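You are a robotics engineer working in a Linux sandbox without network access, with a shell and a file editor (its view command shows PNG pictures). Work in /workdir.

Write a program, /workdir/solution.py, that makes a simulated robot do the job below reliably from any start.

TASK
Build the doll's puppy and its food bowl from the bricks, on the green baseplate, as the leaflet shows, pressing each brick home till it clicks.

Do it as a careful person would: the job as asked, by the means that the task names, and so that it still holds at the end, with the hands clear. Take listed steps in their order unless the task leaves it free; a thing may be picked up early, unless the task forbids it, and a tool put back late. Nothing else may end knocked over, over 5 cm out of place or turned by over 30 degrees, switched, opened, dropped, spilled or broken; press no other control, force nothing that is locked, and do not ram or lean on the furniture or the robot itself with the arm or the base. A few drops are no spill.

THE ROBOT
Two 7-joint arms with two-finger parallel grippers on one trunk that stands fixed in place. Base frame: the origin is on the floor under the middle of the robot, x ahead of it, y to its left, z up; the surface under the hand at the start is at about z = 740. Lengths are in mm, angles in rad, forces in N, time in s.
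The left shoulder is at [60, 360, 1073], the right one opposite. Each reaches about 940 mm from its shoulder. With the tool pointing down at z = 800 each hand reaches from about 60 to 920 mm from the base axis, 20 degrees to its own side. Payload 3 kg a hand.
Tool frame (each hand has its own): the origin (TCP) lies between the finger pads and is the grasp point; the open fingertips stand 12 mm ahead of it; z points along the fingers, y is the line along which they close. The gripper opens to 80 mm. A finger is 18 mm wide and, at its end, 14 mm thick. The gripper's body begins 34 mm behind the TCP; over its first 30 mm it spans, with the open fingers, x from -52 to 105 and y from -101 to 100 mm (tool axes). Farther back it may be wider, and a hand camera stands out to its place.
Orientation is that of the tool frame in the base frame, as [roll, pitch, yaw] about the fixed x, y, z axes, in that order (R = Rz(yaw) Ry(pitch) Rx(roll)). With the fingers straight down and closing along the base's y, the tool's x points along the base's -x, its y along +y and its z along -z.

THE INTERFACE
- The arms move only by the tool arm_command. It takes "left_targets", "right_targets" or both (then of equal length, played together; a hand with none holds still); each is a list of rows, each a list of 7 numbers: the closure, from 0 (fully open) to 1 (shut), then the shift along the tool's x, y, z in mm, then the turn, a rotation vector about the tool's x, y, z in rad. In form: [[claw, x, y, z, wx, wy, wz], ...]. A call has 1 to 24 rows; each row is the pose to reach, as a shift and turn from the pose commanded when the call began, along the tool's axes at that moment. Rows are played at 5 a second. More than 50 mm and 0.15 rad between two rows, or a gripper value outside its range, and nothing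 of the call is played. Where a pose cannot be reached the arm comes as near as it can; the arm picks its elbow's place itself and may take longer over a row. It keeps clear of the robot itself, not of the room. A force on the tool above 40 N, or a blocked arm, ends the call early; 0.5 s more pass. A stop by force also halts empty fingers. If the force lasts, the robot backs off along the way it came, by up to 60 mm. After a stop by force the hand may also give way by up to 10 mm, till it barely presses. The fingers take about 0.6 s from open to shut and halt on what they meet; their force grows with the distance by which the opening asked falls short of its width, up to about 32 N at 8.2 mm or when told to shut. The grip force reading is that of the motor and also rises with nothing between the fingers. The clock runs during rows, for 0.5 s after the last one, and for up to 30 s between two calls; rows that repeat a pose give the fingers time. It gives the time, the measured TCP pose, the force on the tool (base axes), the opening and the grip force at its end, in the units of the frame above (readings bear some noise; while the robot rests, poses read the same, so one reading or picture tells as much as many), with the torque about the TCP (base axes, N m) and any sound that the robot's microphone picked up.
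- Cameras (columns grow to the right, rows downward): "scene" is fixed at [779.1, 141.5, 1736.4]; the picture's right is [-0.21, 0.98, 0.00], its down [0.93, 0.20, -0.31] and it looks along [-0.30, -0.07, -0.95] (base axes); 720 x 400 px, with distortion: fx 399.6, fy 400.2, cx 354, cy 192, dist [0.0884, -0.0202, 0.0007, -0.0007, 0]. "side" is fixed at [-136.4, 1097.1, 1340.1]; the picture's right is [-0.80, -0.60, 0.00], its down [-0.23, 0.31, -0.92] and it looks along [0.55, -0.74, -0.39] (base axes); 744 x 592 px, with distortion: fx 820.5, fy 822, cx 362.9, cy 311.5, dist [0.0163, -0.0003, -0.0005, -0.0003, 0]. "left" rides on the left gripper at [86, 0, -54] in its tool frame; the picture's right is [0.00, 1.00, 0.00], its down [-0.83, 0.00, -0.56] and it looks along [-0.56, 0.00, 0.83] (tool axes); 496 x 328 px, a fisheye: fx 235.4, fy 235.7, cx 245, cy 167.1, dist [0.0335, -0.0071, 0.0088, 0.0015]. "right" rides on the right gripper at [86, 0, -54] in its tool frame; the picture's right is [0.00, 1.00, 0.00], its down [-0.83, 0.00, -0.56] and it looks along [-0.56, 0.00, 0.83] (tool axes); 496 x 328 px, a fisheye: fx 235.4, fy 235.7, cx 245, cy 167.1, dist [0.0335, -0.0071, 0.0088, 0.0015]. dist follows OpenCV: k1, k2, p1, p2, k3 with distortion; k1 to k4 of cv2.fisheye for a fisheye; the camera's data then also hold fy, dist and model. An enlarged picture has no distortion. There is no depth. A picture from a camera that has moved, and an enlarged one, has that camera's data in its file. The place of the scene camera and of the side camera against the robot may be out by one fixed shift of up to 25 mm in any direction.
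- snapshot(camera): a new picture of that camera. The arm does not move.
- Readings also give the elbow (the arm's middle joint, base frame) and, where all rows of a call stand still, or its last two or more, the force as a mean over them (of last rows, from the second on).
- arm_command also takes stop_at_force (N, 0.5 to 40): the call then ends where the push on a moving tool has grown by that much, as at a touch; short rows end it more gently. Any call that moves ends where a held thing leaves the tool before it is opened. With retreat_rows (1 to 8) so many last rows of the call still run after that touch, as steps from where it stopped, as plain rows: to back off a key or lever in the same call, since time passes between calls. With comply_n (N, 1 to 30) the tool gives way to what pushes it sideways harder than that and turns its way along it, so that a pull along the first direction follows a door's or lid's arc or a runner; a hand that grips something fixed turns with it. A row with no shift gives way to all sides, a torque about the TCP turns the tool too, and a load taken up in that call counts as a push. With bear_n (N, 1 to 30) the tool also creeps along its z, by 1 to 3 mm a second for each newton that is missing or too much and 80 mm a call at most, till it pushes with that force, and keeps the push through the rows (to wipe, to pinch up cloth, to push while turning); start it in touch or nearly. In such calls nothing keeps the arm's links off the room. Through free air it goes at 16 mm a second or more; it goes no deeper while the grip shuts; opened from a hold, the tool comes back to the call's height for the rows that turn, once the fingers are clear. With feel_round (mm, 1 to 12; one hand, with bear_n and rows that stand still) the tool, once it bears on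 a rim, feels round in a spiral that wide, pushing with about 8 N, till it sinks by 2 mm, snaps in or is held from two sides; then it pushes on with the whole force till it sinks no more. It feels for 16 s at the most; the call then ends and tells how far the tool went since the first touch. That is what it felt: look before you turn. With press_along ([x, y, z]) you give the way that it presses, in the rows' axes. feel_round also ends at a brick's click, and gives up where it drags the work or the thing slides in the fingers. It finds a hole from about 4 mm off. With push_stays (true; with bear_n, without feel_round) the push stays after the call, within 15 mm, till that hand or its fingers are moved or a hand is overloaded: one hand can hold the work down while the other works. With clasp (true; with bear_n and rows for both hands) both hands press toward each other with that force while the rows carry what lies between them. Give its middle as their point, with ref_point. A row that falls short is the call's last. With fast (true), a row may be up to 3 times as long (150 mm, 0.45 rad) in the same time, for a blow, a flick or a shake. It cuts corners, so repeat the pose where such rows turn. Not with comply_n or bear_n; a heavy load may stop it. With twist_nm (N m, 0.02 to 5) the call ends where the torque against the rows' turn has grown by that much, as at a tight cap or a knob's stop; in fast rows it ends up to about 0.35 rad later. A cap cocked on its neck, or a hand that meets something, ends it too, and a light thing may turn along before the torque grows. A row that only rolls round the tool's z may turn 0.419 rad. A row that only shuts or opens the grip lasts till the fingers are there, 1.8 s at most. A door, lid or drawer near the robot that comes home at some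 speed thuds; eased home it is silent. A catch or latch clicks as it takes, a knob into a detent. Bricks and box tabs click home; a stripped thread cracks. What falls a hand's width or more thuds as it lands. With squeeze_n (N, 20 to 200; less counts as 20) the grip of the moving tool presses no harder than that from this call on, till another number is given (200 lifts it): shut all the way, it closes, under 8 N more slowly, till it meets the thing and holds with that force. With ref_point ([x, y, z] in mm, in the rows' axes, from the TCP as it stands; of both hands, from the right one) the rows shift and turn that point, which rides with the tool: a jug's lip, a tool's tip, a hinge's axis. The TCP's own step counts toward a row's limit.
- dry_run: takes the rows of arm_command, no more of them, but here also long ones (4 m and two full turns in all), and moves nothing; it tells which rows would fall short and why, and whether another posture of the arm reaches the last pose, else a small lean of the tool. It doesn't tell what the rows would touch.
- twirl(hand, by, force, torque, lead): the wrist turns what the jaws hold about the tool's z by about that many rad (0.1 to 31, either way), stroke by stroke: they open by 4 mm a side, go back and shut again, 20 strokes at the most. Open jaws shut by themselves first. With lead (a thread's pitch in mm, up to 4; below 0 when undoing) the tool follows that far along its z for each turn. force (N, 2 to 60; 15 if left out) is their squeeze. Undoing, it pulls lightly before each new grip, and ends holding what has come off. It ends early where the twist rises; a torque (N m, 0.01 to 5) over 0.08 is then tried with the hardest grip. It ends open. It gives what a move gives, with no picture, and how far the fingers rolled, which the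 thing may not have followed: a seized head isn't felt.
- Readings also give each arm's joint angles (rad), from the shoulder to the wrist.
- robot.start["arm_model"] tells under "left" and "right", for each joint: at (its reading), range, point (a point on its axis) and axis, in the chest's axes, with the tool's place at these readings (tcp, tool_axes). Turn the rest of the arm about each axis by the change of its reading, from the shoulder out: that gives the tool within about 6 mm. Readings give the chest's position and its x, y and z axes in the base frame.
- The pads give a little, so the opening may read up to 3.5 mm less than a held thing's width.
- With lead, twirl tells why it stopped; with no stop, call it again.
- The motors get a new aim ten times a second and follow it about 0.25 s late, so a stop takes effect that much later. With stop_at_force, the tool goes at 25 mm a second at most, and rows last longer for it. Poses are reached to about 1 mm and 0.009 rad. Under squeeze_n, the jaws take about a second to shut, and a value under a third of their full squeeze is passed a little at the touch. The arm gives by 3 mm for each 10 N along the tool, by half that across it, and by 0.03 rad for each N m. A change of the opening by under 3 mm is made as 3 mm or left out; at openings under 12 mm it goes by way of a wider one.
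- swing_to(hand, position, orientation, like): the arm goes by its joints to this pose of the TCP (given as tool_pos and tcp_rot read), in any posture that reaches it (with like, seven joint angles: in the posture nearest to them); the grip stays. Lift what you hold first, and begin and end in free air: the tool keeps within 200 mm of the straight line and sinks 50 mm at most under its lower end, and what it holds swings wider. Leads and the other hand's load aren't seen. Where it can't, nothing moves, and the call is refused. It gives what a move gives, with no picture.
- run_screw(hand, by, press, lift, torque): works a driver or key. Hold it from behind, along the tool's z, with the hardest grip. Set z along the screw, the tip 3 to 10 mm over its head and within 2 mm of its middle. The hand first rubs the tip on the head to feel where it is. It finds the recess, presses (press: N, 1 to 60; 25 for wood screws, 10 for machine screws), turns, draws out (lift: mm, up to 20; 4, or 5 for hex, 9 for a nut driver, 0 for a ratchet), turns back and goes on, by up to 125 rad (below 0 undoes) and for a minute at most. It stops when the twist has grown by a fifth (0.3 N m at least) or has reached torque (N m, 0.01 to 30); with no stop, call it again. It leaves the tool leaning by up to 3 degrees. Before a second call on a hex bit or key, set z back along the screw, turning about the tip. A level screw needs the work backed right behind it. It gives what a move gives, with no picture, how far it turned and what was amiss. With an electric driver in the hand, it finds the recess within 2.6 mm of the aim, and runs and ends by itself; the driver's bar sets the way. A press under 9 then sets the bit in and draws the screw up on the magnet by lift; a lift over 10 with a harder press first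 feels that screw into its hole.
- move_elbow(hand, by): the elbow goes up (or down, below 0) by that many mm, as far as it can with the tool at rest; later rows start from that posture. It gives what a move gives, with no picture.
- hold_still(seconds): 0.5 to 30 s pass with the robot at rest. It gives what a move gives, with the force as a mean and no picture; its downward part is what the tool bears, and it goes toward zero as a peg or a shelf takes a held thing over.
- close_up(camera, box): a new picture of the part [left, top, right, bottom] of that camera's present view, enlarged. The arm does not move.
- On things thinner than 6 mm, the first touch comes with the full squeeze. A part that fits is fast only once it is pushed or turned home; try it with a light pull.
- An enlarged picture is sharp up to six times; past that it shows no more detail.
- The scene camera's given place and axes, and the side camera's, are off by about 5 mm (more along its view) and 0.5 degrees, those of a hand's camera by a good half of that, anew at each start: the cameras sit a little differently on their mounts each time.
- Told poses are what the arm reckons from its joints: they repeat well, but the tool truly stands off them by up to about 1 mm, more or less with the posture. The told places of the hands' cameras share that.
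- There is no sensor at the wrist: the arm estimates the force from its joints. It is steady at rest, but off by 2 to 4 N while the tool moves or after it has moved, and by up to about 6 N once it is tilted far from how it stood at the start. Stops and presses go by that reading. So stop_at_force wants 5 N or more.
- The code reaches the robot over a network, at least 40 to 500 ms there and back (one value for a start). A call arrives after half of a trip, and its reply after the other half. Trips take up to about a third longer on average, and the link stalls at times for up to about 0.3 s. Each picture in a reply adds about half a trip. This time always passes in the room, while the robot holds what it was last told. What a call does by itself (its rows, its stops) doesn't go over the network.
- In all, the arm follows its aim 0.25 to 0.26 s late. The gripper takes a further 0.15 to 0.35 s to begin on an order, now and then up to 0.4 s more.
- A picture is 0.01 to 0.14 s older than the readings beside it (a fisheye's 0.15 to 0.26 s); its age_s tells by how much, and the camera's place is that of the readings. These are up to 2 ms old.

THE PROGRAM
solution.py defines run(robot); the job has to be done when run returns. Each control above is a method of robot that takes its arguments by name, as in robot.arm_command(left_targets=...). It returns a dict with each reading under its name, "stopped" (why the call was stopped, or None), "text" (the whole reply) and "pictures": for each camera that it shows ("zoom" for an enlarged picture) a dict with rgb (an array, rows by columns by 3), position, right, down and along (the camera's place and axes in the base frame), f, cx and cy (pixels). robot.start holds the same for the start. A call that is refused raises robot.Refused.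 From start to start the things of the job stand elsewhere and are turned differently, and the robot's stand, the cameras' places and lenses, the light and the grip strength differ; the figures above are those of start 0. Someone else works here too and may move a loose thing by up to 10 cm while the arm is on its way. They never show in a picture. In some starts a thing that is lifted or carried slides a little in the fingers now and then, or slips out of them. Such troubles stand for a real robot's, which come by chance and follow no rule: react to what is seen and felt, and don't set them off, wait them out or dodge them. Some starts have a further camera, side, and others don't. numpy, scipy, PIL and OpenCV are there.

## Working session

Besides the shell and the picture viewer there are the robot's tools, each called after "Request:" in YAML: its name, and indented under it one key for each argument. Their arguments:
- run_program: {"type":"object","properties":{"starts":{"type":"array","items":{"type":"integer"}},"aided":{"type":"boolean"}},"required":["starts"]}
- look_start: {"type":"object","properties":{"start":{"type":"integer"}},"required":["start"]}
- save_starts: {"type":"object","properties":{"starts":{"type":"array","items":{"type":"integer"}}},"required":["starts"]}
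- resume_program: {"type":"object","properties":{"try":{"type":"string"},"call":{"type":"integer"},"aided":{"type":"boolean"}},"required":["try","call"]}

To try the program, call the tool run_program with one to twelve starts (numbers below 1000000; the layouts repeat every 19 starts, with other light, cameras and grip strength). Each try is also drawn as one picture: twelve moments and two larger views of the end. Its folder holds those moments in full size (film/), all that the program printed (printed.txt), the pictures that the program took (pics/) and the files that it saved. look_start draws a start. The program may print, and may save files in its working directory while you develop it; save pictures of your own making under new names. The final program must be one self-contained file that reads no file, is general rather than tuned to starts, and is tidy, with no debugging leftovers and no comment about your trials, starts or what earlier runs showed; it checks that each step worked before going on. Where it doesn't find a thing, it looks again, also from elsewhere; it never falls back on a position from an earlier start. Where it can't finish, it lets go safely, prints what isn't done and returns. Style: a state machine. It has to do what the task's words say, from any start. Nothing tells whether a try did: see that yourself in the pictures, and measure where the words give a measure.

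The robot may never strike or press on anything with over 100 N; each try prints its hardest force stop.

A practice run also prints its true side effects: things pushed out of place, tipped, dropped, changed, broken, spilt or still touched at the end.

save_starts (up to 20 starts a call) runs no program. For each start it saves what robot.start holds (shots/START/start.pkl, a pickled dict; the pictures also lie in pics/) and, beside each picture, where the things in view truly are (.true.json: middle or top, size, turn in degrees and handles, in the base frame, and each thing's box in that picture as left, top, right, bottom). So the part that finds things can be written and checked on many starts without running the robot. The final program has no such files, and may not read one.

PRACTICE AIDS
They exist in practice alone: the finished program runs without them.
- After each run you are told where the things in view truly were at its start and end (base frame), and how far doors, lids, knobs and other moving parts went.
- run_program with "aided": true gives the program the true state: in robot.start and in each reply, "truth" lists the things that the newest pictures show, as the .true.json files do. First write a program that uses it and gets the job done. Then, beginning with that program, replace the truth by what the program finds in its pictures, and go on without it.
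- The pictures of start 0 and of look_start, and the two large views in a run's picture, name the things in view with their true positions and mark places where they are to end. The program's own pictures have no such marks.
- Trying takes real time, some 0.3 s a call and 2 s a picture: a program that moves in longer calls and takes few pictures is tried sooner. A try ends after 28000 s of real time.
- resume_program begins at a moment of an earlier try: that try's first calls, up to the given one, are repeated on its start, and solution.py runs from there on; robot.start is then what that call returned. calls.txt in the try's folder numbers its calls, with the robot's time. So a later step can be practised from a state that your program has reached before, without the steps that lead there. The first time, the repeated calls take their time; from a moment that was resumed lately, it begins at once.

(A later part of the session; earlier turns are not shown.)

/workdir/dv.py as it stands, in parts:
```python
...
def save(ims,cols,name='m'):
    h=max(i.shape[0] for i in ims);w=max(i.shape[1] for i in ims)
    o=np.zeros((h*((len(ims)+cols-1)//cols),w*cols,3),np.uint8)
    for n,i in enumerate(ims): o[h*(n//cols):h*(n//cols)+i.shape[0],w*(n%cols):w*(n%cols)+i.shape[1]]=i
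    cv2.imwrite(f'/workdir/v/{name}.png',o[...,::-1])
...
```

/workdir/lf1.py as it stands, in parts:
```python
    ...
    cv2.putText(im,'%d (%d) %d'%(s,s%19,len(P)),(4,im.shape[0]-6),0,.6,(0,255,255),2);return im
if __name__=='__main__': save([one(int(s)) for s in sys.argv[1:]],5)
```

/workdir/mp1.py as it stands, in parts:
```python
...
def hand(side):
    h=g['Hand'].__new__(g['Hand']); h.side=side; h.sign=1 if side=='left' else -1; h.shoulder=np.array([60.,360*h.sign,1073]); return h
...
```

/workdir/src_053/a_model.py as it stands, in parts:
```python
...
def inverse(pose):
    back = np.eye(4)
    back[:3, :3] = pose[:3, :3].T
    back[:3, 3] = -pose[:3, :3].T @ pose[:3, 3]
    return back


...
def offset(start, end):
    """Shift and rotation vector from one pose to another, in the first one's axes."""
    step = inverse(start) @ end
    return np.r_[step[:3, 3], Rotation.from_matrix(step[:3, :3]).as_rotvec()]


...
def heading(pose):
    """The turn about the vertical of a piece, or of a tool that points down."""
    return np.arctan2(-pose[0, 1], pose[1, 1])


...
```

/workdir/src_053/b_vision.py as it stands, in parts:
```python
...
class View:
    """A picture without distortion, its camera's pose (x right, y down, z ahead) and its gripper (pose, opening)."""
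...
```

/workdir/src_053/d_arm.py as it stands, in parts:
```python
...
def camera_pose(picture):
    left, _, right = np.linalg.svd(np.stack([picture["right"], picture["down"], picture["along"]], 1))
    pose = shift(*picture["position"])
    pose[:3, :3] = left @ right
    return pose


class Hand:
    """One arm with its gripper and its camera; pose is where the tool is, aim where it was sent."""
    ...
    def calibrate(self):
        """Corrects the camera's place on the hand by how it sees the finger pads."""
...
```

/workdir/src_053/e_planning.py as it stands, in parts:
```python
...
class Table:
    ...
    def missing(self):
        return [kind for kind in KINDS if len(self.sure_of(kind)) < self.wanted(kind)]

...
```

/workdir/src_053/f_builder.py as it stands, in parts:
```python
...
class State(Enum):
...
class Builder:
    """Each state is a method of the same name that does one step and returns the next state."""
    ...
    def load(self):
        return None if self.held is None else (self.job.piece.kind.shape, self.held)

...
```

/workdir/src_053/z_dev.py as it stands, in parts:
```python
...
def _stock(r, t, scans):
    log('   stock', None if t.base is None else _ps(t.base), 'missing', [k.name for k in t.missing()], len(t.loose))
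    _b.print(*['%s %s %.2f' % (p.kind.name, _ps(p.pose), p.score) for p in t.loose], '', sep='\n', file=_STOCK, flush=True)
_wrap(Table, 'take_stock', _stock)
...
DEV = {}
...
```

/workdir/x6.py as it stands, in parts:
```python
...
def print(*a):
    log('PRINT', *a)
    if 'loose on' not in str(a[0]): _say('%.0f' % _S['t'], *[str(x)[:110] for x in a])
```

View /workdir/runs/053_start89/film.png

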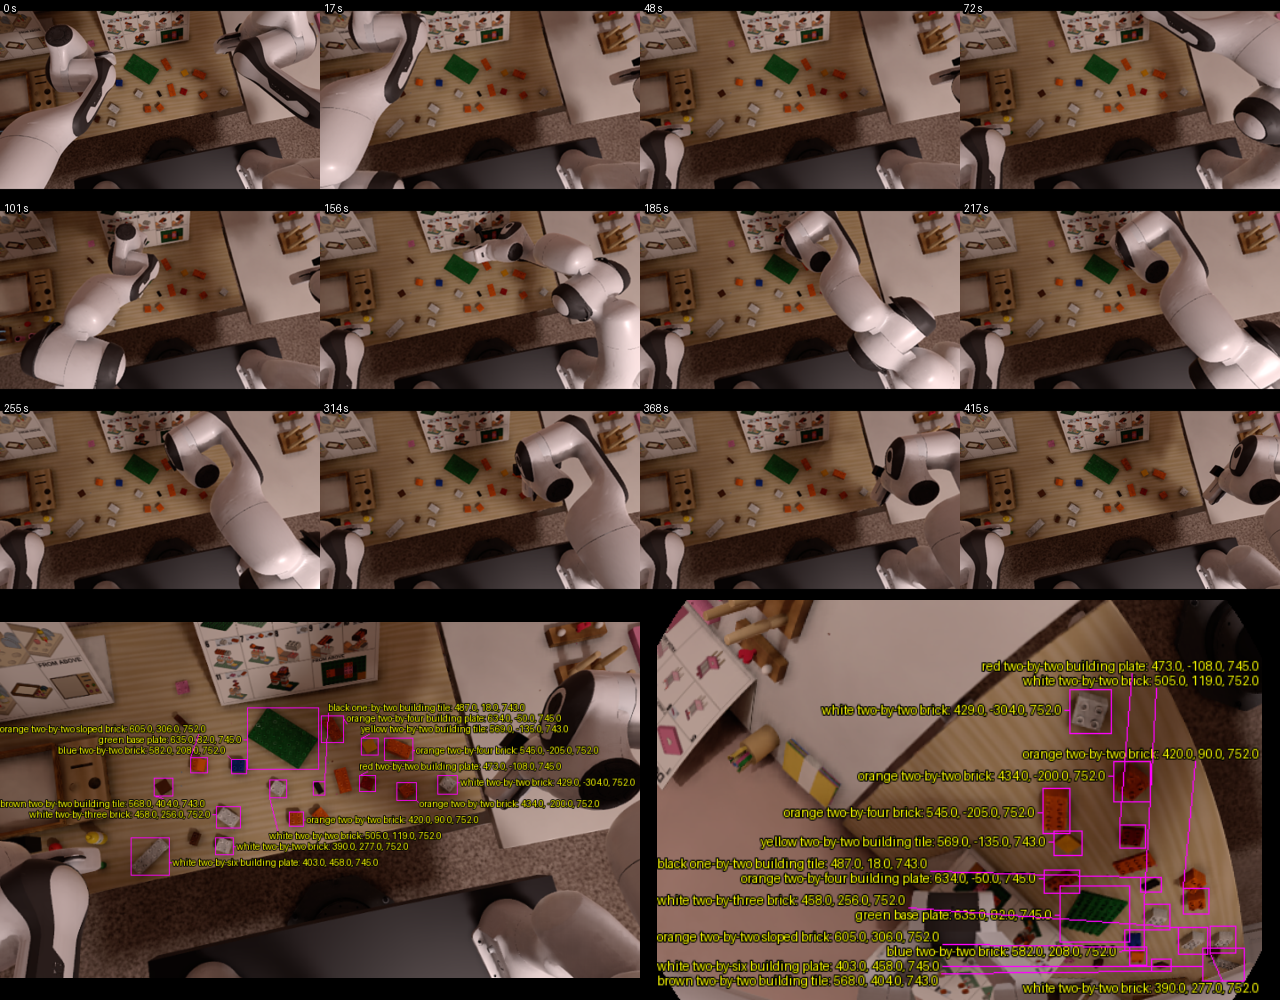

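```bash
cd /workdir && cat > x7.py <<'E'
DEV['lines'] = 12; DEV['stop'] = 1; DEV['troubles'] = 3
E
./build.sh x7.py; cat src/c_finding.py
```

```text
2320 solution.py
# ---------------------------------------------------------------- finding things on the table


def plan_view(views, low, high, grain=0.5):
    """Pictures taken from one place, joined into one that looks straight down on the table.

    It spans the rectangle from low to high (x, y) at the given mm per pixel, with the
    base's y to the right and its x downward.  What no picture shows stays black.
    """
    eye = views[0].eye
    pose = np.array([[0, 1, 0, eye[0]], [1, 0, 0, eye[1]], [0, 0, -1, eye[2]], [0, 0, 0, 1.0]])
    rows, columns = ((np.asarray(high) - low) / grain).astype(int)
    plan = View(None, pose, (eye[2] - TABLE) / grain, (eye[:2] - low)[::-1] / grain, views[0].gripper)
    total, weight = np.zeros((rows, columns, 3), np.float32), np.zeros((rows, columns), np.float32)
    for view in views:
        mapping = plan.matrix @ pose[:3, :3].T @ view.pose[:3, :3] @ np.linalg.inv(view.matrix)
        inside = np.zeros(view.rgb.shape[:2], np.uint8)
        inside[2:-2, 2:-2] = view.rgb[2:-2, 2:-2].any(-1)
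        share = np.minimum(cv2.distanceTransform(inside, cv2.DIST_C, 3), 20)
        share = cv2.warpPerspective(share, mapping, (columns, rows))
        shrink = 0.4 * grain * view.focal / (eye[2] - TABLE)
        source = cv2.GaussianBlur(view.rgb, (0, 0), shrink) if shrink > 0.6 else view.rgb
        total += cv2.warpPerspective(source, mapping, (columns, rows)) * share[..., None]
        weight += share
    plan.rgb = (total / np.maximum(weight, 1e-6)[..., None]).astype(np.uint8)
    return plan


# Each colour as it looks beside wood of the first colour, with its range from shade to full light.
PALETTE = [("wood", (170, 135, 100), 0.5, 1.5), ("wood", (112, 80, 56), 0.65, 1.2),
           ("white", (176, 158, 154), 0.5, 1.6), ("orange", (178, 63, 7), 0.6, 1.45),
           ("yellow", (190, 113, 4), 0.55, 1.45), ("brown", (86, 37, 17), 0.4, 1.4),
           ("red", (125, 9, 8), 0.35, 1.6), ("pink", (195, 80, 112), 0.5, 1.4),
           ("blue", (14, 34, 105), 0.35, 1.7), ("green", (14, 70, 22), 0.4, 1.8),
           ("black", (29, 21, 23), 0.3, 1.8)]
COLOURS = [*dict.fromkeys(entry[0] for entry in PALETTE), "unseen"]
WOOD, GREEN, UNSEEN = map(COLOURS.index, ("wood", "green", "unseen"))
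FAMILIES = [("white",), ("orange",), ("yellow",), ("brown", "black"), ("red",), ("pink",), ("blue",)]
FAINT, FAIRLY, CLEARLY = 0.25, 0.36, 0.42   # scores of how well a thing is seen
LEAFLET_HEIGHT, LEAFLET_LEAN = 310.0, np.radians(28)
LOW_CLUTTER, TALL_CLUTTER = 30.0, 70.0


def colour_table():
    """The nearest palette colour for every RGB value, in steps of four."""
    samples = [(COLOURS.index(name), np.array(rgb) * light) for name, rgb, dim, bright in PALETTE
               for light in np.geomspace(dim, bright, 14)]
    tree = cKDTree(np.log(np.array([rgb for _, rgb in samples]) + 30.0))
    cube = np.moveaxis(np.mgrid[2:320:4, 2:320:4, 2:320:4], 0, -1)
    return np.array([index for index, _ in samples], np.uint8)[tree.query(np.log(cube + 30.0))[1]]


COLOUR_TABLE = colour_table()


def wood_colour(rgb):
    """The table's colour in a picture that shows a good deal of it."""
    pixels = cv2.blur(rgb, (5, 5))[::4, ::4].reshape(-1, 3).astype(float)
    pixels = pixels[(pixels.min(1) > 20) & (pixels.max(1) < 250)]
    tint = np.log(pixels[:, [0, 2]] / pixels[:, 1:2])
    middle = np.array([0.28, -0.33])
    for radius in (0.17, 0.13, 0.1, 0.1):
        near = np.linalg.norm(tint - middle, axis=1) < radius
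        if near.sum() < 50:
            return np.array(PALETTE[0][1], float)
        middle = np.median(tint[near], axis=0)
    return np.median(pixels[near], axis=0)


def colour_labels(view):
    """The colour of each pixel as an index of COLOURS; the fingers count as unseen."""
    balanced = np.arange(256)[None, :, None] * (PALETTE[0][1] / wood_colour(view.rgb))
    steps = cv2.LUT(cv2.GaussianBlur(view.rgb, (0, 0), 1.0), np.uint8(np.minimum(balanced / 4, len(COLOUR_TABLE) - 1)))
    labels = cv2.medianBlur(COLOUR_TABLE[steps[..., 0], steps[..., 1], steps[..., 2]], 5)
    tool, opening = view.gripper
    fingers = covered_by(view, [apply(tool, list(product(*ranges))) for ranges in finger_blocks(opening + 1)])
    labels[cv2.dilate(fingers | ~view.rgb.any(-1), disc(2)) > 0] = UNSEEN
    return labels


def labelled(labels, colours):
    return np.uint8(np.isin(labels, [COLOURS.index(colour) for colour in colours]))


def disc(radius):
    return cv2.getStructuringElement(cv2.MORPH_ELLIPSE, (2 * int(round(radius)) + 1,) * 2)


def square(side):
    return np.ones((int(side),) * 2, np.uint8)


def values_at(image, view, points):
    pixels = np.int32(np.rint(view.project(points)))
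    inside = view.contains(pixels, 0)
    return image[pixels[..., 1] * inside, pixels[..., 0] * inside] * inside


def outline(view, shape, pose):
    return cv2.convexHull(np.int32(np.rint(view.project(apply(pose, shape.hull)))))[:, 0]


def covered_by(view, hulls):
    """The pixels that lie inside any of the given sets of points."""
    mask = np.zeros(view.rgb.shape[:2], np.uint8)
    for hull in hulls:
        cv2.fillConvexPoly(mask, cv2.convexHull(np.int32(np.rint(view.project(hull)))), 1)
    return mask


def silhouettes(view, bodies):
    return covered_by(view, [apply(pose, shape.hull) for shape, pose in bodies])


def match_outline(plan, blob, shape):
    """The upright poses in which a shape's outline covers a blob best."""
    rows, columns = np.nonzero(blob)
    spot = plan.on_plane([columns.mean(), rows.mean()], TABLE + shape.height / 2)
    pad = int(np.linalg.norm(shape.half) * plan.scale(spot)) + 25
    gain = np.float32(blob[rows.min():rows.max() + 1, columns.min():columns.max() + 1]) - 0.5
    gain = cv2.copyMakeBorder(gain, pad, pad, pad, pad, cv2.BORDER_CONSTANT, value=-0.5)[::2, ::2]
    corner = np.array([columns.min(), rows.min()]) - pad
    poses, scores = [], []
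    for yaw in np.arange(0, shape.period, np.pi / 24):
        pose = level(*spot[:2], TABLE, yaw)
        polygon = outline(plan, shape, pose)
        origin = polygon.min(0)
        stamp = np.zeros((np.ptp(polygon, axis=0) // 2 + 1)[::-1], np.float32)
        cv2.fillConvexPoly(stamp, (polygon - origin) // 2, 1.0)
        _, score, _, at = cv2.minMaxLoc(cv2.matchTemplate(gain, stamp, cv2.TM_CCORR))
        slide = plan.on_plane([corner + 2 * np.array(at), origin], TABLE + shape.height / 2)
        poses.append(shift(*(slide[0] - slide[1])) @ pose)
        scores.append(score)
    scores = np.array(scores)
    peaks = np.flatnonzero((scores >= np.roll(scores, 1)) & (scores > np.roll(scores, -1)))
    return [poses[i] for i in sorted(peaks, key=lambda i: -scores[i])[:4] if scores[i] > 0.75 * scores.max()]


def fit_standing(view, parts, pose, reach, others=()):
    """The pose and the score of a body that stands on the table near a given pose."""
    spacing = max(0.7, reach / 8)
    edges = visible_edges(view, parts, pose, others)
    if len(edges) < 20:
        return pose, 0.0
    pose = search_pose(view, edges, pose, [reach, reach, 0, 0, 0, 0.1], spacing)
    edges = visible_edges(view, parts, pose, others)
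    pose = refine_pose([(view, edges)], pose, pose, [3, 3, 0.5, 1e-5, 1e-5, 0.2], 1.5 * spacing)
    return pose, balanced_support(view, edges, pose)


def fit_piece(view, kind, pose, reach, others=()):
    pose, score = fit_standing(view, [(kind.shape, np.eye(4))], pose, reach, others)
    doubt = support(view, kind.shape.absent_studs, pose)
    if not len(kind.shape.studs):
        doubt = max(doubt, support(view, kind.shape.underside, raised(pose, kind.shape.height)))
    return Piece(kind, levelled(pose, TABLE), score * (1 - doubt))


def best_row(view, parts, pose, others=()):
    """A baseplate's pose, or one a stud's pitch or half a turn off it if the picture holds more evidence for that."""
    steps = [shift(PITCH * x, PITCH * y) for x, y in ((1, 0), (-1, 0), (0, 1), (0, -1))] + [turn(z=np.pi)]
    poses = [pose] + [pose @ step for step in steps]
    edges = [visible_edges(view, parts, at, others) for at in poses]
    evidence = np.array([len(seen) * (support(view, seen, at) - FAINT) for seen, at in zip(edges, poses)])
    evidence[0] += 0.04 * abs(evidence[0])
    return poses[evidence.argmax()]


def colours_agree(view, labels, parts, pose):
    """How far colours bear out a baseplate's pose: no wood shows through it, and no green through its pieces."""
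    plate, *pieces = [(shape, pose @ at) for shape, at in parts]
    on_pieces = silhouettes(view, pieces) > 0
    faults = labels[silhouettes(view, [plate]) > on_pieces] == WOOD, labels[on_pieces] == GREEN
    return np.prod([1 - fault.sum() / max(len(fault), 1) for fault in faults])


def guess_baseplate(plan, labels):
    """Poses in which the baseplate covers a patch of green and keeps off the wood round it."""
    scale = plan.scale([0, 0, TABLE])
    green = cv2.morphologyEx(np.uint8(labels == GREEN), cv2.MORPH_CLOSE, disc(2 * scale))
    green = cv2.morphologyEx(green, cv2.MORPH_OPEN, disc(3 * scale))
    patches = {}
    for bridge in (6, 45):
        count, blobs = cv2.connectedComponents(cv2.dilate(green, square(bridge * scale)))
        patches |= {blob.sum(): blob for blob in ((blobs == index) & green for index in range(1, count))}
    for area, blob in patches.items():
        if 0.25 < area / (BASEPLATE.shape.area * scale ** 2) < 1.5:
            filled = cv2.fillConvexPoly(np.zeros_like(green), cv2.convexHull(cv2.findNonZero(blob)), 1)
            hidden = cv2.dilate(filled, square(90 * scale)) & (labels != WOOD)
            yield from match_outline(plan, np.maximum(filled, 0.45 * hidden), BASEPLATE.shape)


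def settle_baseplate(plan, labels, parts, guess):
    """The poses and scores at which a baseplate comes to fit, either way round, starting from a guess."""
    column, row = np.int32(plan.project(guess[:3, 3]))
    reach = int(170 * plan.scale(guess[:3, 3]))
    window = tuple(slice(max(middle - reach, 0), max(middle + reach, 0)) for middle in (row, column))
    view = plan.crop(*window)
    for pose in Piece(BASEPLATE, guess).like_poses() if min(view.rgb.shape[:2]) > reach / 2 else []:
        for _ in range(5):
            fitted, score = fit_standing(view, parts, pose, 8.0)
            pose = best_row(view, parts, fitted)
            if pose is fitted:
                yield pose, score * colours_agree(view, labels[window], parts, pose)
                break


def find_baseplate(plan, labels, parts, former):
    """The pose and the score of the baseplate, with what is built on it, if a plan view shows all of it."""
    guesses = ([] if former is None else [former]) + list(guess_baseplate(plan, labels))
    fits = [fit for guess in guesses for fit in settle_baseplate(plan, labels, parts, guess)]
    pose, score = max(fits, key=lambda fit: fit[1], default=(None, 0.0))
    whole = score > 0 and plan.contains(outline(plan, BASEPLATE.shape, pose), -8).all()
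    return (pose, score) if whole else (None, 0.0)


def find_pieces(plan, labels):
    """The pieces that stand on the wood in a plan view."""
    scale = plan.scale([0, 0, TABLE])
    found = []
    for family in FAMILIES:
        kinds = [kind for kind in KINDS if kind.colour in family]
        areas = [kind.shape.area * scale ** 2 for kind in kinds]
        mask = cv2.morphologyEx(labelled(labels, family), cv2.MORPH_CLOSE, disc(1.5 * scale))
        for _ in range(3):
            mask = cv2.morphologyEx(mask, cv2.MORPH_OPEN, disc(3 * scale))
            _, blobs, stats, _ = cv2.connectedComponentsWithStats(mask)
            mask[:] = 0
            for index, (left, top, width, height, area) in enumerate(stats[1:], 1):
                if not 0.5 * min(areas) < area < 4 * max(areas):
                    continue
                margin = int(30 * scale)
                window = (slice(max(top - margin, 0), top + height + margin),
                          slice(max(left - margin, 0), left + width + margin))
                view, blob = plan.crop(*window), np.uint8(blobs[window] == index)
                pieces = explain_blob(view, labels[window], blob, kinds)
                best = max(pieces, key=lambda piece: piece.score, default=None)
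                if best is not None and best.score > FAINT:
                    found.append(best)
                    mask[window] |= blob > cv2.dilate(silhouettes(view, [best.body]), disc(2 * scale))
    return found


def is_gone(plan, labels, piece):
    """Whether a plan view shows bare wood where a piece was."""
    wood = labels[silhouettes(plan, [piece.body]) > 0] == WOOD
    return wood.sum() > 0.4 * cv2.contourArea(outline(plan, *piece.body))


def explain_blob(plan, labels, blob, kinds):
    """The pieces that may account for a blob of colour, scored by edges, colour and extent."""
    scale = plan.scale([0, 0, TABLE])
    for kind in kinds:
        if blob.sum() < 0.5 * kind.shape.area * scale ** 2:
            continue
        for pose in match_outline(plan, blob, kind.shape):
            piece = fit_piece(plan, kind, pose, 3.0)
            if not plan.contains(outline(plan, *piece.body)).all():
                continue
            inside = silhouettes(plan, [piece.body])
            rim = cv2.dilate(inside, disc(5 * scale)) > cv2.dilate(inside, disc(1.5 * scale))
            if np.mean(labels[rim] == WOOD) < 0.35 or np.mean(labels[rim] == UNSEEN) > 0.1:
                continue
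            own_colour = np.mean(labels[inside > 0] == COLOURS.index(kind.colour))
            piece.score *= (0.3 + 0.45 * blob[inside > 0].mean() + 0.25 * own_colour) * (1 - blob[rim].mean())
            yield piece


def columns_over(points, height):
    """Points that fill the space from the table up to a height over the given places."""
    return np.vstack([points + [0, 0, up] for up in np.linspace(0, height, int(height / 10) + 1)])


def find_leaflets(plan, labels, behind):
    """Points on the printed boards that lean back beyond a given x; each has a straight foot with wood before it."""
    scale = plan.scale([0, 0, TABLE])
    down, grain = colour_slopes(plan.rgb, 1.5)[1:]
    contrast = np.linalg.norm(down, axis=-1)
    ridges = (contrast > 3 * grain) & (contrast == ndimage.maximum_filter1d(contrast, int(4 * scale), axis=0))
    lines = cv2.HoughLinesP(cv2.dilate(np.uint8(ridges), disc(1)), 1, np.pi / 720, int(60 * scale),
                            minLineLength=70 * scale, maxLineGap=12 * scale)
    paper, boards = labelled(labels, ["white", "green"]), []
    for a, b in plan.on_plane(np.reshape([] if lines is None else lines, (-1, 2, 2)), TABLE):
        length = np.linalg.norm(b - a)
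        back = np.sign(b[1] - a[1]) * np.array([b[1] - a[1], a[0] - b[0], 0]) / length
        foot = np.linspace(a, b, int(length / 10) + 2)
        wood, near, far = (values_at(mask, plan, foot + np.linspace(*span, 6)[:, None, None] * back).mean()
                           for mask, span in ((labels == WOOD, (-18, -6)), (paper, (3, 20)), (paper, (40, 60))))
        if back[0] > 0.8 and max(a[0], b[0]) > behind and wood > 0.75 and near > 0.3 and far > 0.2:
            depths = np.arange(-6, 9, 0.5)
            on_paper = values_at(paper, plan, foot + depths[:, None, None] * back)
            foot += ndimage.median_filter(depths[on_paper.argmax(0)] * on_paper.any(0), 7)[:, None] * back
            rise = back * np.sin(LEAFLET_LEAN) + [0, 0, np.cos(LEAFLET_LEAN)]
            boards.append(np.vstack([foot + rise * up for up in np.arange(0, LEAFLET_HEIGHT, 10.0)]))
    return boards


def find_clutter(plan, labels, explained):
    """Points that bound whatever else stands on the table; brightly coloured things count as tall."""
    scale = plan.scale([0, 0, TABLE])
    free = cv2.dilate(explained, disc(9 * scale)) == 0
    stride = int(7 * scale)
    points = []
    for names, height, width in ((("brown", "black"), LOW_CLUTTER, 1.5),
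                                 (("yellow", "pink", "red", "orange", "green", "blue"), TALL_CLUTTER, 4)):
        mask = cv2.morphologyEx(labelled(labels, names) & free, cv2.MORPH_OPEN, disc(width * scale))
        _, blobs, stats, _ = cv2.connectedComponentsWithStats(mask)
        mask &= stats[blobs, cv2.CC_STAT_AREA] > 100 * scale ** 2
        rims = cv2.findContours(mask, cv2.RETR_EXTERNAL, cv2.CHAIN_APPROX_NONE)[0]
        pixels = np.vstack([np.empty((0, 2))] + [rim[::stride, 0] for rim in rims])
        points.append(columns_over(plan.on_plane(pixels, TABLE), height))
    return np.vstack(points)
```

Request:
run_program:
  starts: [89]
  aided: true

```text
start 89: the program ran to its end; ended at 94 s after 70 calls; force stops 0; side effects: none; picture: runs/054_start89/film.png
truly, at the start (base frame, mm): green base plate middle [635.0, 82.0, 745.0], turned 46.0 degrees; white two-by-two brick middle [429.0, -304.0, 752.0], turned 40.0 degrees; white two-by-two brick middle [390.0, 277.0, 752.0], turned -30.0 degrees; orange two-by-two brick middle [420.0, 90.0, 752.0], turned -98.0 degrees; orange two-by-two brick middle [434.0, -200.0, 752.0], turned 112.0 degrees; blue two-by-two brick middle [582.0, 208.0, 752.0], turned -13.0 degrees; yellow two-by-two building tile middle [569.0, -135.0, 743.0], turned -75.0 degrees; white two-by-six building plate middle [403.0, 458.0, 745.0], turned 126.0 degrees; orange two-by-four brick middle [545.0, -205.0, 752.0], turned 55.0 degrees; white two-by-two brick middle [505.0, 119.0, 752.0], turned -44.0 degrees; brown two-by-two building tile middle [568.0, 404.0, 743.0], turned -157.0 degrees; orange two-by-two sloped brick middle [605.0, 306.0, 752.0], turned -110.0 degrees; red two-by-two building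 plate middle [473.0, -108.0, 745.0], turned -123.0 degrees; white two-by-three brick middle [458.0, 256.0, 752.0], turned 45.0 degrees; orange two-by-four building plate middle [634.0, -50.0, 745.0], turned 18.0 degrees; black one-by-two building tile middle [487.0, 18.0, 743.0], turned 18.0 degrees
truly, at the end (base frame, mm): green base plate middle [635.0, 82.0, 745.0], turned 46.0 degrees; white two-by-two brick middle [429.0, -304.0, 752.0], turned 40.0 degrees; white two-by-two brick middle [669.0, 117.0, 758.0], turned 46.0 degrees; orange two-by-two brick middle [420.0, 90.0, 752.0], turned -98.0 degrees; orange two-by-two brick middle [434.0, -200.0, 752.0], turned 112.0 degrees; blue two-by-two brick middle [582.0, 208.0, 752.0], turned -13.0 degrees; yellow two-by-two building tile middle [569.0, -135.0, 743.0], turned -75.0 degrees; white two-by-six building plate middle [403.0, 458.0, 745.0], turned 126.0 degrees; orange two-by-four brick middle [545.0, -205.0, 752.0], turned 55.0 degrees; white two-by-two brick middle [505.0, 119.0, 752.0], turned -44.0 degrees; brown two-by-two building tile middle [568.0, 404.0, 743.0], turned -157.0 degrees; orange two-by-two sloped brick middle [605.0, 306.0, 752.0], turned -110.0 degrees; red two-by-two building plate middle [473.0, -108.0, 745.0], turned -123.0 degrees; white two-by-three brick middle [458.0, 256.0, 752.0], turned 45.0 degrees; orange two-by-four building plate middle [634.0, -50.0, 745.0], turned 18.0 degrees; black one-by-two building tile middle [487.0, 18.0, 743.0], turned 18.0 degrees
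built 1 troubles 0 real 105
```

```bash
cd /workdir && cp final_053.py solution.py; cat runs/054_start89/stock.txt; grep -E "stock|calibrated|base" runs/054_start89/log.txt; cat runs/053_start89/pics/074_zoom.json | head -40 | tr -d '\n ' ; echo; ls runs/053_start89/pics | grep png | tr '\n' ' '; ls shots | tr '\n' ' '; cat ld.py; head -20 bp0.py; sed -n '76,110p' runs/053_start89/calls.txt | tr '\n' ';'
```

```text
pink 2x2 plate [821.4 314.4 740.0 | 3.9] 0.75
blue 2x2 brick [581.5 206.8 740.0 | 77.0] 0.72
white 2x3 brick [456.7 255.2 740.0 | 44.6] 0.72
orange 2x4 plate [492.8 -47.2 740.0 | 3.7] 0.72
red 2x2 plate [473.2 -107.4 740.0 | 57.2] 0.72
orange 2x4 plate [631.9 -49.3 740.0 | 18.1] 0.71
white 2x6 plate [402.0 457.2 740.0 | 125.4] 0.71
white 2x2 brick [389.6 276.3 740.0 | 59.5] 0.71
brown 2x2 tile [567.5 403.0 740.0 | 22.8] 0.70
brown 1x2 brick [728.4 331.4 740.0 | 35.0] 0.69
white 2x2 brick [504.2 118.7 740.0 | 46.1] 0.68
white 2x2 brick [429.4 -304.3 740.0 | 40.1] 0.68
orange 2x2 brick [434.0 -200.4 740.0 | 22.7] 0.68
orange sloped brick [604.7 305.7 740.0 | -110.1] 0.64
yellow 2x2 tile [568.7 -134.0 740.0 | 16.1] 0.64
orange 2x2 brick [413.4 28.8 740.0 | 29.4] 0.62
orange 2x4 brick [544.7 -204.7 740.0 | 55.3] 0.60
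orange 2x2 brick [418.9 88.8 740.0 | -8.0] 0.59
black 1x2 tile [486.3 16.5 740.0 | 17.6] 0.58
brown 1x2 brick [420.4 342.9 740.0 | 150.1] 0.55

   3.1    calibrated True [ 84.92   0.8  -52.11]
   6.1    calibrated True [ 85.     0.89 -51.17]
  28.8    base [634.1 81.4 740.0 | -134.4]
  28.8    stock [634.1 81.4 740.0 | -134.4] missing [] 20
{"position":[653.6,-151.3,1112.9],"right":[-0.0,1.0,0.0049],"down":[0.8265,-0.0028,0.5629],"along":[0.5629,0.0041,-0.8265],"f":460.3,"cx":-10.9,"cy":530.4,"age_s":0.179}
000_left.png 000_right.png 000_scene.png 000_side.png 002_zoom.png 004_zoom.png 006_zoom.png 009_zoom.png 013_zoom.png 014_zoom.png 015_zoom.png 016_zoom.png 017_zoom.png 018_zoom.png 020_zoom.png 021_zoom.png 022_zoom.png 024_zoom.png 025_zoom.png 026_zoom.png 030_zoom.png 031_zoom.png 032_zoom.png 033_zoom.png 034_zoom.png 035_zoom.png 037_zoom.png 038_zoom.png 039_zoom.png 040_zoom.png 042_zoom.png 043_zoom.png 047_zoom.png 048_zoom.png 049_zoom.png 051_zoom.png 052_zoom.png 053_zoom.png 055_zoom.png 056_zoom.png 057_zoom.png 058_zoom.png 059_zoom.png 060_zoom.png 065_zoom.png 066_zoom.png 067_zoom.png 068_zoom.png 069_zoom.png 070_zoom.png 072_zoom.png 073_zoom.png 074_zoom.png 076_zoom.png 077_zoom.png 078_zoom.png 084_zoom.png 087_zoom.png 089_zoom.png 093_zoom.png 0 1 10 11 12 123457 13 14 15 16 17 18 2 250001 3 333334 4 404040 5 5003 555556 6 600613 7 70707 777778 8 888889 9 910111 999999 # load a Builder state of a dev run offline: b=load(run,call,state)
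from dv import *
import io
_NAMED=[*PLAN,*KINDS,BASEPLATE,*[k.shape for k in KINDS]]
def load(run,call=None,state='choose'):
    S,big=pickle.load(open('/workdir/runs/%s/states.pkl'%run,'rb'))
    key=max(k for k in S if k[1]==state and (call is None or k[0]<=call))
    class U(pickle.Unpickler):
        def persistent_load(s,p): return {'g':globals(),'n':_NAMED,'r':[None,None],'b':big}[p[0]][p[1]]
    return U(io.BytesIO(S[key])).load()
def tilt(q): return np.degrees(np.arccos(np.clip(q[2,2],-1,1)))
import pickle,glob,numpy as np,re
out=[]
for d in sorted(glob.glob('runs/03[02]_*'))+sorted(glob.glob('runs/028_*')):
    try: R=pickle.load(open(d+'/rec.pkl','rb'))
    except Exception as e: print(d,e); continue
    L=[l for l in open(d+'/log.txt') if re.match(r'\s*[\d.]+\s+base ',l)]
    S=R['scans'] or []
    if len(L)!=len(S): print(d,len(L),len(S)); continue
    for l,s in zip(L,S):
        t=s[-1][4][0]
        r=[r for r in R['rec'] if np.allclose(r['tool'],t) and r['state'] in('recover','survey')]
        if not r or 'False' in l: continue
        r=r[-1]; v=[float(x) for x in re.findall(r'-?[\d.]+',l.split('base')[1])]
        held=None if r['held'] is None else (r['kind'],r['tool']@r['held'])
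        out.append(dict(run=d[5:],t=l.split()[0],scan=s,built=r['built'],former=r['base'],after=v,held=held,state=r['state']))
print(len(out), np.bincount([len(o['built']) for o in out]))
pickle.dump(out,open('/tmp/bp.pkl','wb'))
76 104.8 s close_up;77 108.2 s arm_command;78 109.3 s move_elbow;79 109.5 s close_up;80 144.8 s arm_command;81 146.6 s move_elbow;82 152.1 s arm_command;83 155.6 s arm_command;84 158.0 s arm_command;85 160.2 s arm_command;86 161.4 s hold_still;87 162.6 s hold_still;88 163.7 s arm_command;89 166.2 s arm_command;90 167.1 s arm_command;91 168.1 s move_elbow;92 169.0 s arm_command;93 169.8 s arm_command;94 171.0 s hold_still;95 172.2 s hold_still;96 173.3 s arm_command;97 174.2 s arm_command;98 175.1 s arm_command;99 176.1 s move_elbow;100 177.0 s arm_command;101 177.9 s arm_command;102 179.1 s hold_still;103 180.3 s hold_still;104 182.1 s arm_command;105 183.8 s arm_command;106 184.7 s arm_command;107 185.7 s move_elbow;108 186.6 s arm_command;109 187.4 s arm_command;110 188.6 s hold_still;
```

```bash
cd /workdir && cat src/c_strays.py
```

```text
# ---------------------------------------------------------------- finding a piece that may lie anyhow

FACES_UP = [turn(x=count * QUARTER) for count in range(4)] + [turn(y=QUARTER), turn(y=-QUARTER)]
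# What each colour may be taken for, in the shade of a piece's own hollow for instance.
SHADES = {"white": ["white"], "orange": ["orange", "red"], "yellow": ["yellow", "orange"], "red": ["red"],
          "pink": ["pink", "red"], "blue": ["blue"], "brown": ["brown", "black"], "black": ["black", "brown"]}


def depth_inside(points, bodies):
    """How deep points lie inside any of the bodies (shape, pose); outside them it is below zero."""
    depths = [(shape.planes[:, 3] - apply(inverse(pose), points) @ shape.planes[:, :3].T).min(-1)
              for shape, pose in bodies]
    return np.max(depths + [np.full(points.shape[:-1], -np.inf)], axis=0)


def unexplained(view, mask, kind, known):
    """The part of a mask of a kind's colour that the known pieces do not account for."""
    alike = [piece.body for piece in known if piece.kind.colour in SHADES[kind.colour]]
    return mask > cv2.dilate(silhouettes(view, alike), disc(3))


def coloured_spaces(views, masks, kind, place, known, build):
    """Clouds of points round a place that have a kind's colour from every side, the largest first."""
    bodies = [piece.body for piece in known]
    top = max([TABLE + 30] + [pose[2, 3] + shape.top for shape, pose in bodies])
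    grid = np.moveaxis(np.mgrid[-90:91:3, -90:91:3, TABLE + 1:top + 36:3], 0, -1) + [*place[:2], 0]
    votes = sum(np.float32(values_at(unexplained(view, mask, kind, known), view, grid))
                for view, mask in zip(views, masks))
    likely = votes > 1.5
    votes[likely] *= depth_inside(grid[likely], build) < -1
    for view, mask in zip(views, masks):
        votes[likely] -= in_sight(view, grid[likely], bodies) > values_at(mask, view, grid[likely])
    votes = ndimage.gaussian_filter(np.maximum(votes - 1.5, 0), 1.0)
    regions, count = ndimage.label(votes > 0.25 * votes.max())
    sizes = ndimage.sum(votes, regions, np.arange(count + 1))
    return [grid[regions == index] for index in 1 + np.argsort(-sizes[1:])[:3] if sizes[index] > 10]


def likely_axes(views, masks, count=7):
    """The sets of three square axes along which most of the edges inside the masks run."""
    frames = Rotation.random(40000, random_state=0).as_matrix()
    directions = frames[:5000, :, 2]
    votes = np.zeros(len(directions))
    for view, mask in zip(views, masks):
        across, down, grain = view.slopes(1.0)
        xx, xy, yy = ((a * b).sum(-1) for a, b in ((across, across), (across, down), (down, down)))
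        rows, columns = np.nonzero(mask & (xx + yy > 4 * grain ** 2))
        rows, columns = (index[::len(index) // 1000 + 1] for index in (rows, columns))
        angle = 0.5 * np.arctan2(2 * xy, xx - yy)[rows, columns]
        rays = np.c_[(np.c_[columns, rows] - view.centre) / view.focal, np.ones(len(rows))]
        normals = np.cross(rays, np.c_[-np.sin(angle), np.cos(angle), 0 * angle])
        local = np.float32(directions @ view.pose[:3, :3])
        off, along = (local @ np.float32(v.T / np.linalg.norm(v, axis=1)) for v in (normals, rays))
        votes += np.sqrt(np.exp(-off ** 2 / (0.005 * (1.001 - along ** 2))).sum(1) / (len(rows) + 100))
    nearest = cKDTree(np.vstack([directions, -directions])).query(frames.swapaxes(1, 2))[1]
    frames = frames[np.argsort(-votes[nearest % len(directions)].sum(1))]
    for _ in range(count):
        pose = np.eye(4)
        pose[:3, :3] = frames[0]
        yield pose
        frames = frames[np.abs(frames[0].T @ frames).max(1).min(1) < 0.985]


def best_shift(sightings, masks, pose, reach):
    """The evidence and the pose after the shift that lays the most edges on edges in the masks."""
    shifts = np.stack(np.meshgrid(*(np.arange(-most, most, 1.6) for most in reach)), -1).reshape(-1, 3)
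    shifts = shifts @ pose[:3, :3].T
    total = np.zeros(len(shifts))
    for (view, edges), mask in zip(sightings, masks):
        some = edges[::len(edges) // 70 + 1]
        points = apply(pose, some.points) + shifts[:, None]
        votes = edge_votes(view, view.project(points), in_picture(view, some, pose)[1], 1.5)
        total += (votes * values_at(mask, view, points) - FAINT).sum(1) * len(edges) / max(len(some), 1)
    return total.max(), shift(*shifts[total.argmax()]) @ pose


def fit_stray(views, masks, kind, space, bodies):
    """The evidence for the piece, turned any way, that the pictures bear out best near a cloud of points."""
    shape, middle = kind.shape, space.mean(0)

    def sightings(pose):
        return [(view, visible_edges(view, [(shape, np.eye(4))], pose, bodies)) for view in views]

    def polished(pose):
        for window in (3.0, 2.2, 1.5):
            pose = refine_pose(sightings(pose), pose, pose, [5, 5, 5, 0.2, 0.2, 0.2], window)
        counts, supports = np.transpose([
            (len(edges), support(view, edges, refine_pose([(view, edges)], pose, pose, [0.7] * 3 + [0.004] * 3)))
            for view, edges in sightings(pose)])
        return counts @ (supports - FAINT), Piece(kind, pose, counts @ supports / (counts.sum() + 20))

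    masks = [cv2.dilate(mask, disc(1.5 * view.scale(middle))) for view, mask in zip(views, masks)]
    near = [mask & cv2.dilate(covered_by(view, [space]), disc(7 * view.scale(middle)))
            for view, mask in zip(views, masks)]
    guesses = [shift(*middle) @ axes @ face @ turn(z=angle) @ shift(*-shape.middle)
               for axes in likely_axes(views, near) for face in FACES_UP
               for angle in np.arange(0, shape.period - 0.1, QUARTER)]
    reach = 8 + 0.45 * np.r_[shape.half, shape.height]
    guesses = sorted((best_shift(sightings(pose), masks, pose, reach) for pose in guesses), key=lambda fit: -fit[0])
    return max((polished(pose) for _, pose in guesses[:16]), key=lambda fit: fit[0])


def find_stray(views, kind, place, known, build):
    """The piece of a kind that pictures from several sides show near a place, among known pieces and the build."""
    known = [piece for piece in known if apart(piece.pose, shift(*place)) < 200]
    masks = [labelled(colour_labels(view), SHADES[kind.colour]) for view in views]
    fits = [fit_stray(views, masks, kind, space, [piece.body for piece in known])
            for space in coloured_spaces(views, masks, kind, place, known, build)]
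    for evidence, piece in sorted(fits, key=lambda fit: -fit[0]):
        points = apply(piece.pose, np.vstack([kind.shape.surface, kind.shape.middle]))
        if piece.score > CLEARLY and evidence > 80 and depth_inside(points, build).max() < 2.8:
            if piece.pose[2, 2] > 0.98 and piece.pose[2, 3] < TABLE + 2.0:
                piece.pose = levelled(piece.pose, TABLE)
            return piece
    return None


def suspect_places(scans, kind, last, glimpses, known):
    """Where a kind was last or was seen faintly, and where plan views show its colour with no known piece there."""
    ranked = [(80.0, last)] + [(50.0, place) for place in glimpses]
    for plan, labels in scans:
        scale = plan.scale([0, 0, TABLE])
        mask = np.uint8(unexplained(plan, labelled(labels, SHADES[kind.colour]), kind, known))
        mask = cv2.morphologyEx(cv2.morphologyEx(mask, cv2.MORPH_CLOSE, disc(scale)), cv2.MORPH_OPEN, disc(2 * scale))
        _, _, stats, centres = cv2.connectedComponentsWithStats(mask)
        for area, centre in zip(stats[1:, cv2.CC_STAT_AREA] / scale ** 2, centres[1:]):
            place, share = plan.on_plane(centre, TABLE + 10), area / kind.shape.area
            if area > 60 and share < 4:
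                ranked.append((np.linalg.norm((place - last)[:2]) / 2 + 40 * abs(np.log(share)), place))
    places = []
    for _, place in sorted(ranked, key=lambda entry: entry[0]):
        if all(np.linalg.norm((place - other)[:2]) > 35 for other in places):
            places.append(place)
    return places[:5]
```

Request:
save_starts:
  starts: [89]

```text
shots/89: start.pkl, pics/000_scene.true.json, pics/000_right.true.json, pics/000_left.true.json, pics/000_side.true.json
```

```bash
cd /workdir && cat dv.py | head -20; cat > rp.py <<'E'
# replay of an unaided run's pictures offline: b, views = replay(run, start, upto_state_count)
from dv import *
import json, glob
class Fake:
    Refused = RuntimeError
    def __init__(s, start): s.start = pickle.load(open('/workdir/shots/%d/start.pkl' % start, 'rb'))
def replay(run, start, widths={}):
    files = sorted(glob.glob('/workdir/runs/%s/pics/*_zoom.json' % run), key=lambda f: int(f.split('/')[-1].split('_')[0]))
    b = Builder(Fake(start)); views = []
    for h in b.hands: h.told = h.mount.copy()
    def photograph(h, points, margin=0.0):
        f = files[len(views)]; p = json.load(open(f))
        h.pose = camera_pose(p) @ inverse(h.told)
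        v = View(cv2.imread(f[:-4] + 'png')[..., ::-1].copy(), h.pose @ h.mount, p['f'], (p['cx'], p['cy']), (h.pose, h.width)); views.append(v); return v
    def play(h, poses, **k): h.pose = h.aim = poses[-1]; h.width = min(h.opening, 79.9)
    Hand.photograph = photograph; Hand.play = play; Hand.raise_elbow = Hand.untwist = lambda h: None
    return b, views
def ps(p): return '[%.0f %.0f %.0f | %.0f tilt %.0f]' % (*p[:3, 3], np.degrees(heading(p)), np.degrees(np.arccos(np.clip(p[2, 2], -1, 1))))
if __name__ == '__main__':
    b, views = replay(sys.argv[1], int(sys.argv[2]))
    while b.state not in (State.REACH, State.FINISH):
        s = b.state; b.state = getattr(b, s.name.lower())()
        print(s, len(views), 'missing', [k.name for k in b.table.missing()], [(k.name, p.round()) for k, p in b.suspects])
        if s in (State.SURVEY, State.HUNT): print('   ', '; '.join('%s %s %.2f' % (p.kind.name, ps(p.pose), p.score) for p in b.table.loose if p.score < 0.5 or p.kind.colour == 'white' or p.astray))
    print(b.job.hand.side, b.job.piece.kind.name, ps(b.job.tool), b.job.sliding)
E
python3 rp.py 053_start89 89
```

```text
import pickle,time,sys,glob
exec(''.join(open(f).read() for f in sorted(glob.glob('/workdir/src/[a-y]_*.py'))))
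np.set_printoptions(precision=2,suppress=True,linewidth=200)
def campose(p):
    T=np.eye(4);M=np.stack([p['right'],p['down'],p['along']],1);U,_,V=np.linalg.svd(M);T[:3,:3]=U@V;T[:3,3]=p['position'];return T
def mkview(p,corr=np.eye(4)): return View(p['rgb'],campose(p)@corr,p['f'],(p['cx'],p['cy']))
def tool(r):
    T=np.eye(4);T[:3,:3]=r['R'];T[:3,3]=r['p'];return T
def draw(view,items,k=2,gain=1.3):
    im=cv2.convertScaleAbs(cv2.resize(view.rgb,None,fx=k,fy=k,interpolation=cv2.INTER_CUBIC),alpha=gain)
    for n,(e,pose) in enumerate(items):
        for u in view.project(apply(pose,e.points)):
            cv2.circle(im,tuple(int(round(((x+.5)*k-.5)*16)) for x in u),14,[(0,255,255),(255,0,255),(0,255,0),(255,255,0)][n%4],-1,cv2.LINE_AA,4)
    return im
def save(ims,cols,name='m'):
    h=max(i.shape[0] for i in ims);w=max(i.shape[1] for i in ims)
    o=np.zeros((h*((len(ims)+cols-1)//cols),w*cols,3),np.uint8)
    for n,i in enumerate(ims): o[h*(n//cols):h*(n//cols)+i.shape[0],w*(n%cols):w*(n%cols)+i.shape[1]]=i
    cv2.imwrite(f'/workdir/v/{name}.png',o[...,::-1])
LC=np.array([(200,170,120),(255,255,255),(255,120,0),(255,230,0),(110,50,10),(220,0,0),(255,100,200),(0,0,255),(0,160,0),(30,30,30),(90,0,90)],np.uint8)
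State.CALIBRATE 4 missing ['white 2x2 brick', 'orange 2x2 brick', 'blue 2x2 brick', 'yellow 2x2 tile', 'white 2x6 plate', 'orange 2x4 brick', 'brown 2x2 tile', 'red 2x2 plate', 'orange sloped brick', 'white 2x3 brick', 'orange 2x4 plate', 'black 1x2 tile', 'brown 1x2 brick', 'pink 2x2 plate'] []
State.SURVEY 28 missing [] []
    white 2x3 brick [457 256 740 | 45 tilt 0] 0.73; white 2x6 plate [401 457 740 | 126 tilt 0] 0.72; white 2x2 brick [389 277 740 | 60 tilt 0] 0.72; white 2x2 brick [429 -304 740 | 40 tilt 0] 0.70; white 2x2 brick [504 119 740 | 46 tilt 0] 0.66
State.CHOOSE 28 missing [] []
left white 2x2 brick [389 277 758 | -30 tilt 180] False
```

```bash
cd /workdir && head -33 runs/053_start89/calls.txt | tr '\n' ';'; echo; head -33 runs/054_start89/calls.txt | tr '\n' ';'; cat > t2.py <<'E'
from rp import *
b, views = replay('053_start89', 89)
b.calibrate()
for h in b.hands: print(h.mount[:3, 3], offset(h.told, h.mount) * [1, 1, 1, 1e3, 1e3, 1e3])
fs = sorted(glob.glob('/workdir/runs/053_start89/pics/*_zoom.png'))
for f in fs[:4] + fs[-4:]: p = json.load(open(f[:-3] + 'json')); print(f[-12:], p['position'], p['f'], p['cx'], p['cy'], p['age_s'])
for f in sorted(glob.glob('/workdir/runs/054_start89/pics/*_zoom.png'))[:4]: p = json.load(open(f[:-3] + 'json')); print(f[-12:], p['position'], p['f'], p['cx'], p['cy'], p['age_s'])
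save([cv2.resize(cv2.imread(f)[..., ::-1], (380, 380)) for f in fs[:4] + fs[-4:]], 4)
E
python3 t2.py
```

```text
1 1.4 s arm_command;2 1.5 s close_up;3 3.1 s arm_command;4 3.3 s close_up;5 4.5 s arm_command;6 4.7 s close_up;7 6.2 s arm_command;8 6.5 s close_up;9 10.0 s arm_command;10 11.9 s arm_command;11 12.1 s close_up;12 12.4 s close_up;13 12.6 s close_up;14 12.9 s close_up;15 13.2 s close_up;16 13.5 s close_up;17 16.2 s arm_command;18 16.4 s close_up;19 16.6 s close_up;20 16.9 s close_up;21 17.2 s close_up;22 17.5 s close_up;23 17.8 s close_up;24 21.3 s arm_command;25 24.8 s arm_command;26 24.9 s close_up;27 25.3 s close_up;28 25.6 s close_up;29 25.8 s close_up;30 26.1 s close_up;31 26.4 s close_up;32 28.8 s arm_command;33 29.0 s close_up;
1 1.4 s arm_command;2 1.5 s close_up;3 3.1 s arm_command;4 3.3 s close_up;5 4.5 s arm_command;6 4.7 s close_up;7 6.1 s arm_command;8 6.3 s close_up;9 9.9 s arm_command;10 11.8 s arm_command;11 12.0 s close_up;12 12.3 s close_up;13 12.6 s close_up;14 12.9 s close_up;15 13.2 s close_up;16 13.5 s close_up;17 15.9 s arm_command;18 16.1 s close_up;19 16.4 s close_up;20 16.7 s close_up;21 17.0 s close_up;22 17.3 s close_up;23 17.6 s close_up;24 21.2 s arm_command;25 24.7 s arm_command;26 24.9 s close_up;27 25.1 s close_up;28 25.4 s close_up;29 25.7 s close_up;30 26.0 s close_up;31 26.3 s close_up;32 28.8 s arm_command;33 29.0 s close_up;[ 84.86   0.74 -52.11] [ 0.97  0.26  2.71 -0.56  1.73 -2.13]
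[ 84.92   0.92 -51.11] [ 1.25 -0.01  3.01  1.11 -1.   -0.31]
002_zoom.png [509.1, 264.9, 1048.1] 278.6 247.1 111.5 0.18
004_zoom.png [509.1, 264.9, 1048.2] 428.8 246.8 45.0 0.171
006_zoom.png [444.4, -275.0, 1138.1] 276.3 246.6 110.3 0.201
009_zoom.png [444.4, -275.0, 1138.1] 425.7 246.1 43.1 0.182
084_zoom.png [732.2, 28.5, 904.3] 470.5 251.9 239.1 0.197
087_zoom.png [703.0, 169.1, 904.4] 471.2 253.0 239.9 0.176
089_zoom.png [559.7, 164.3, 904.4] 470.3 254.6 241.2 0.179
093_zoom.png [540.2, 21.5, 904.1] 471.4 251.1 240.3 0.183
002_zoom.png [509.1, 264.9, 1048.1] 278.6 247.1 111.5 0.18
004_zoom.png [509.1, 264.9, 1048.2] 428.8 246.8 45.0 0.171
006_zoom.png [444.4, -275.0, 1138.1] 276.3 246.6 110.3 0.174
009_zoom.png [444.4, -275.0, 1138.1] 425.7 246.1 43.1 0.189
```

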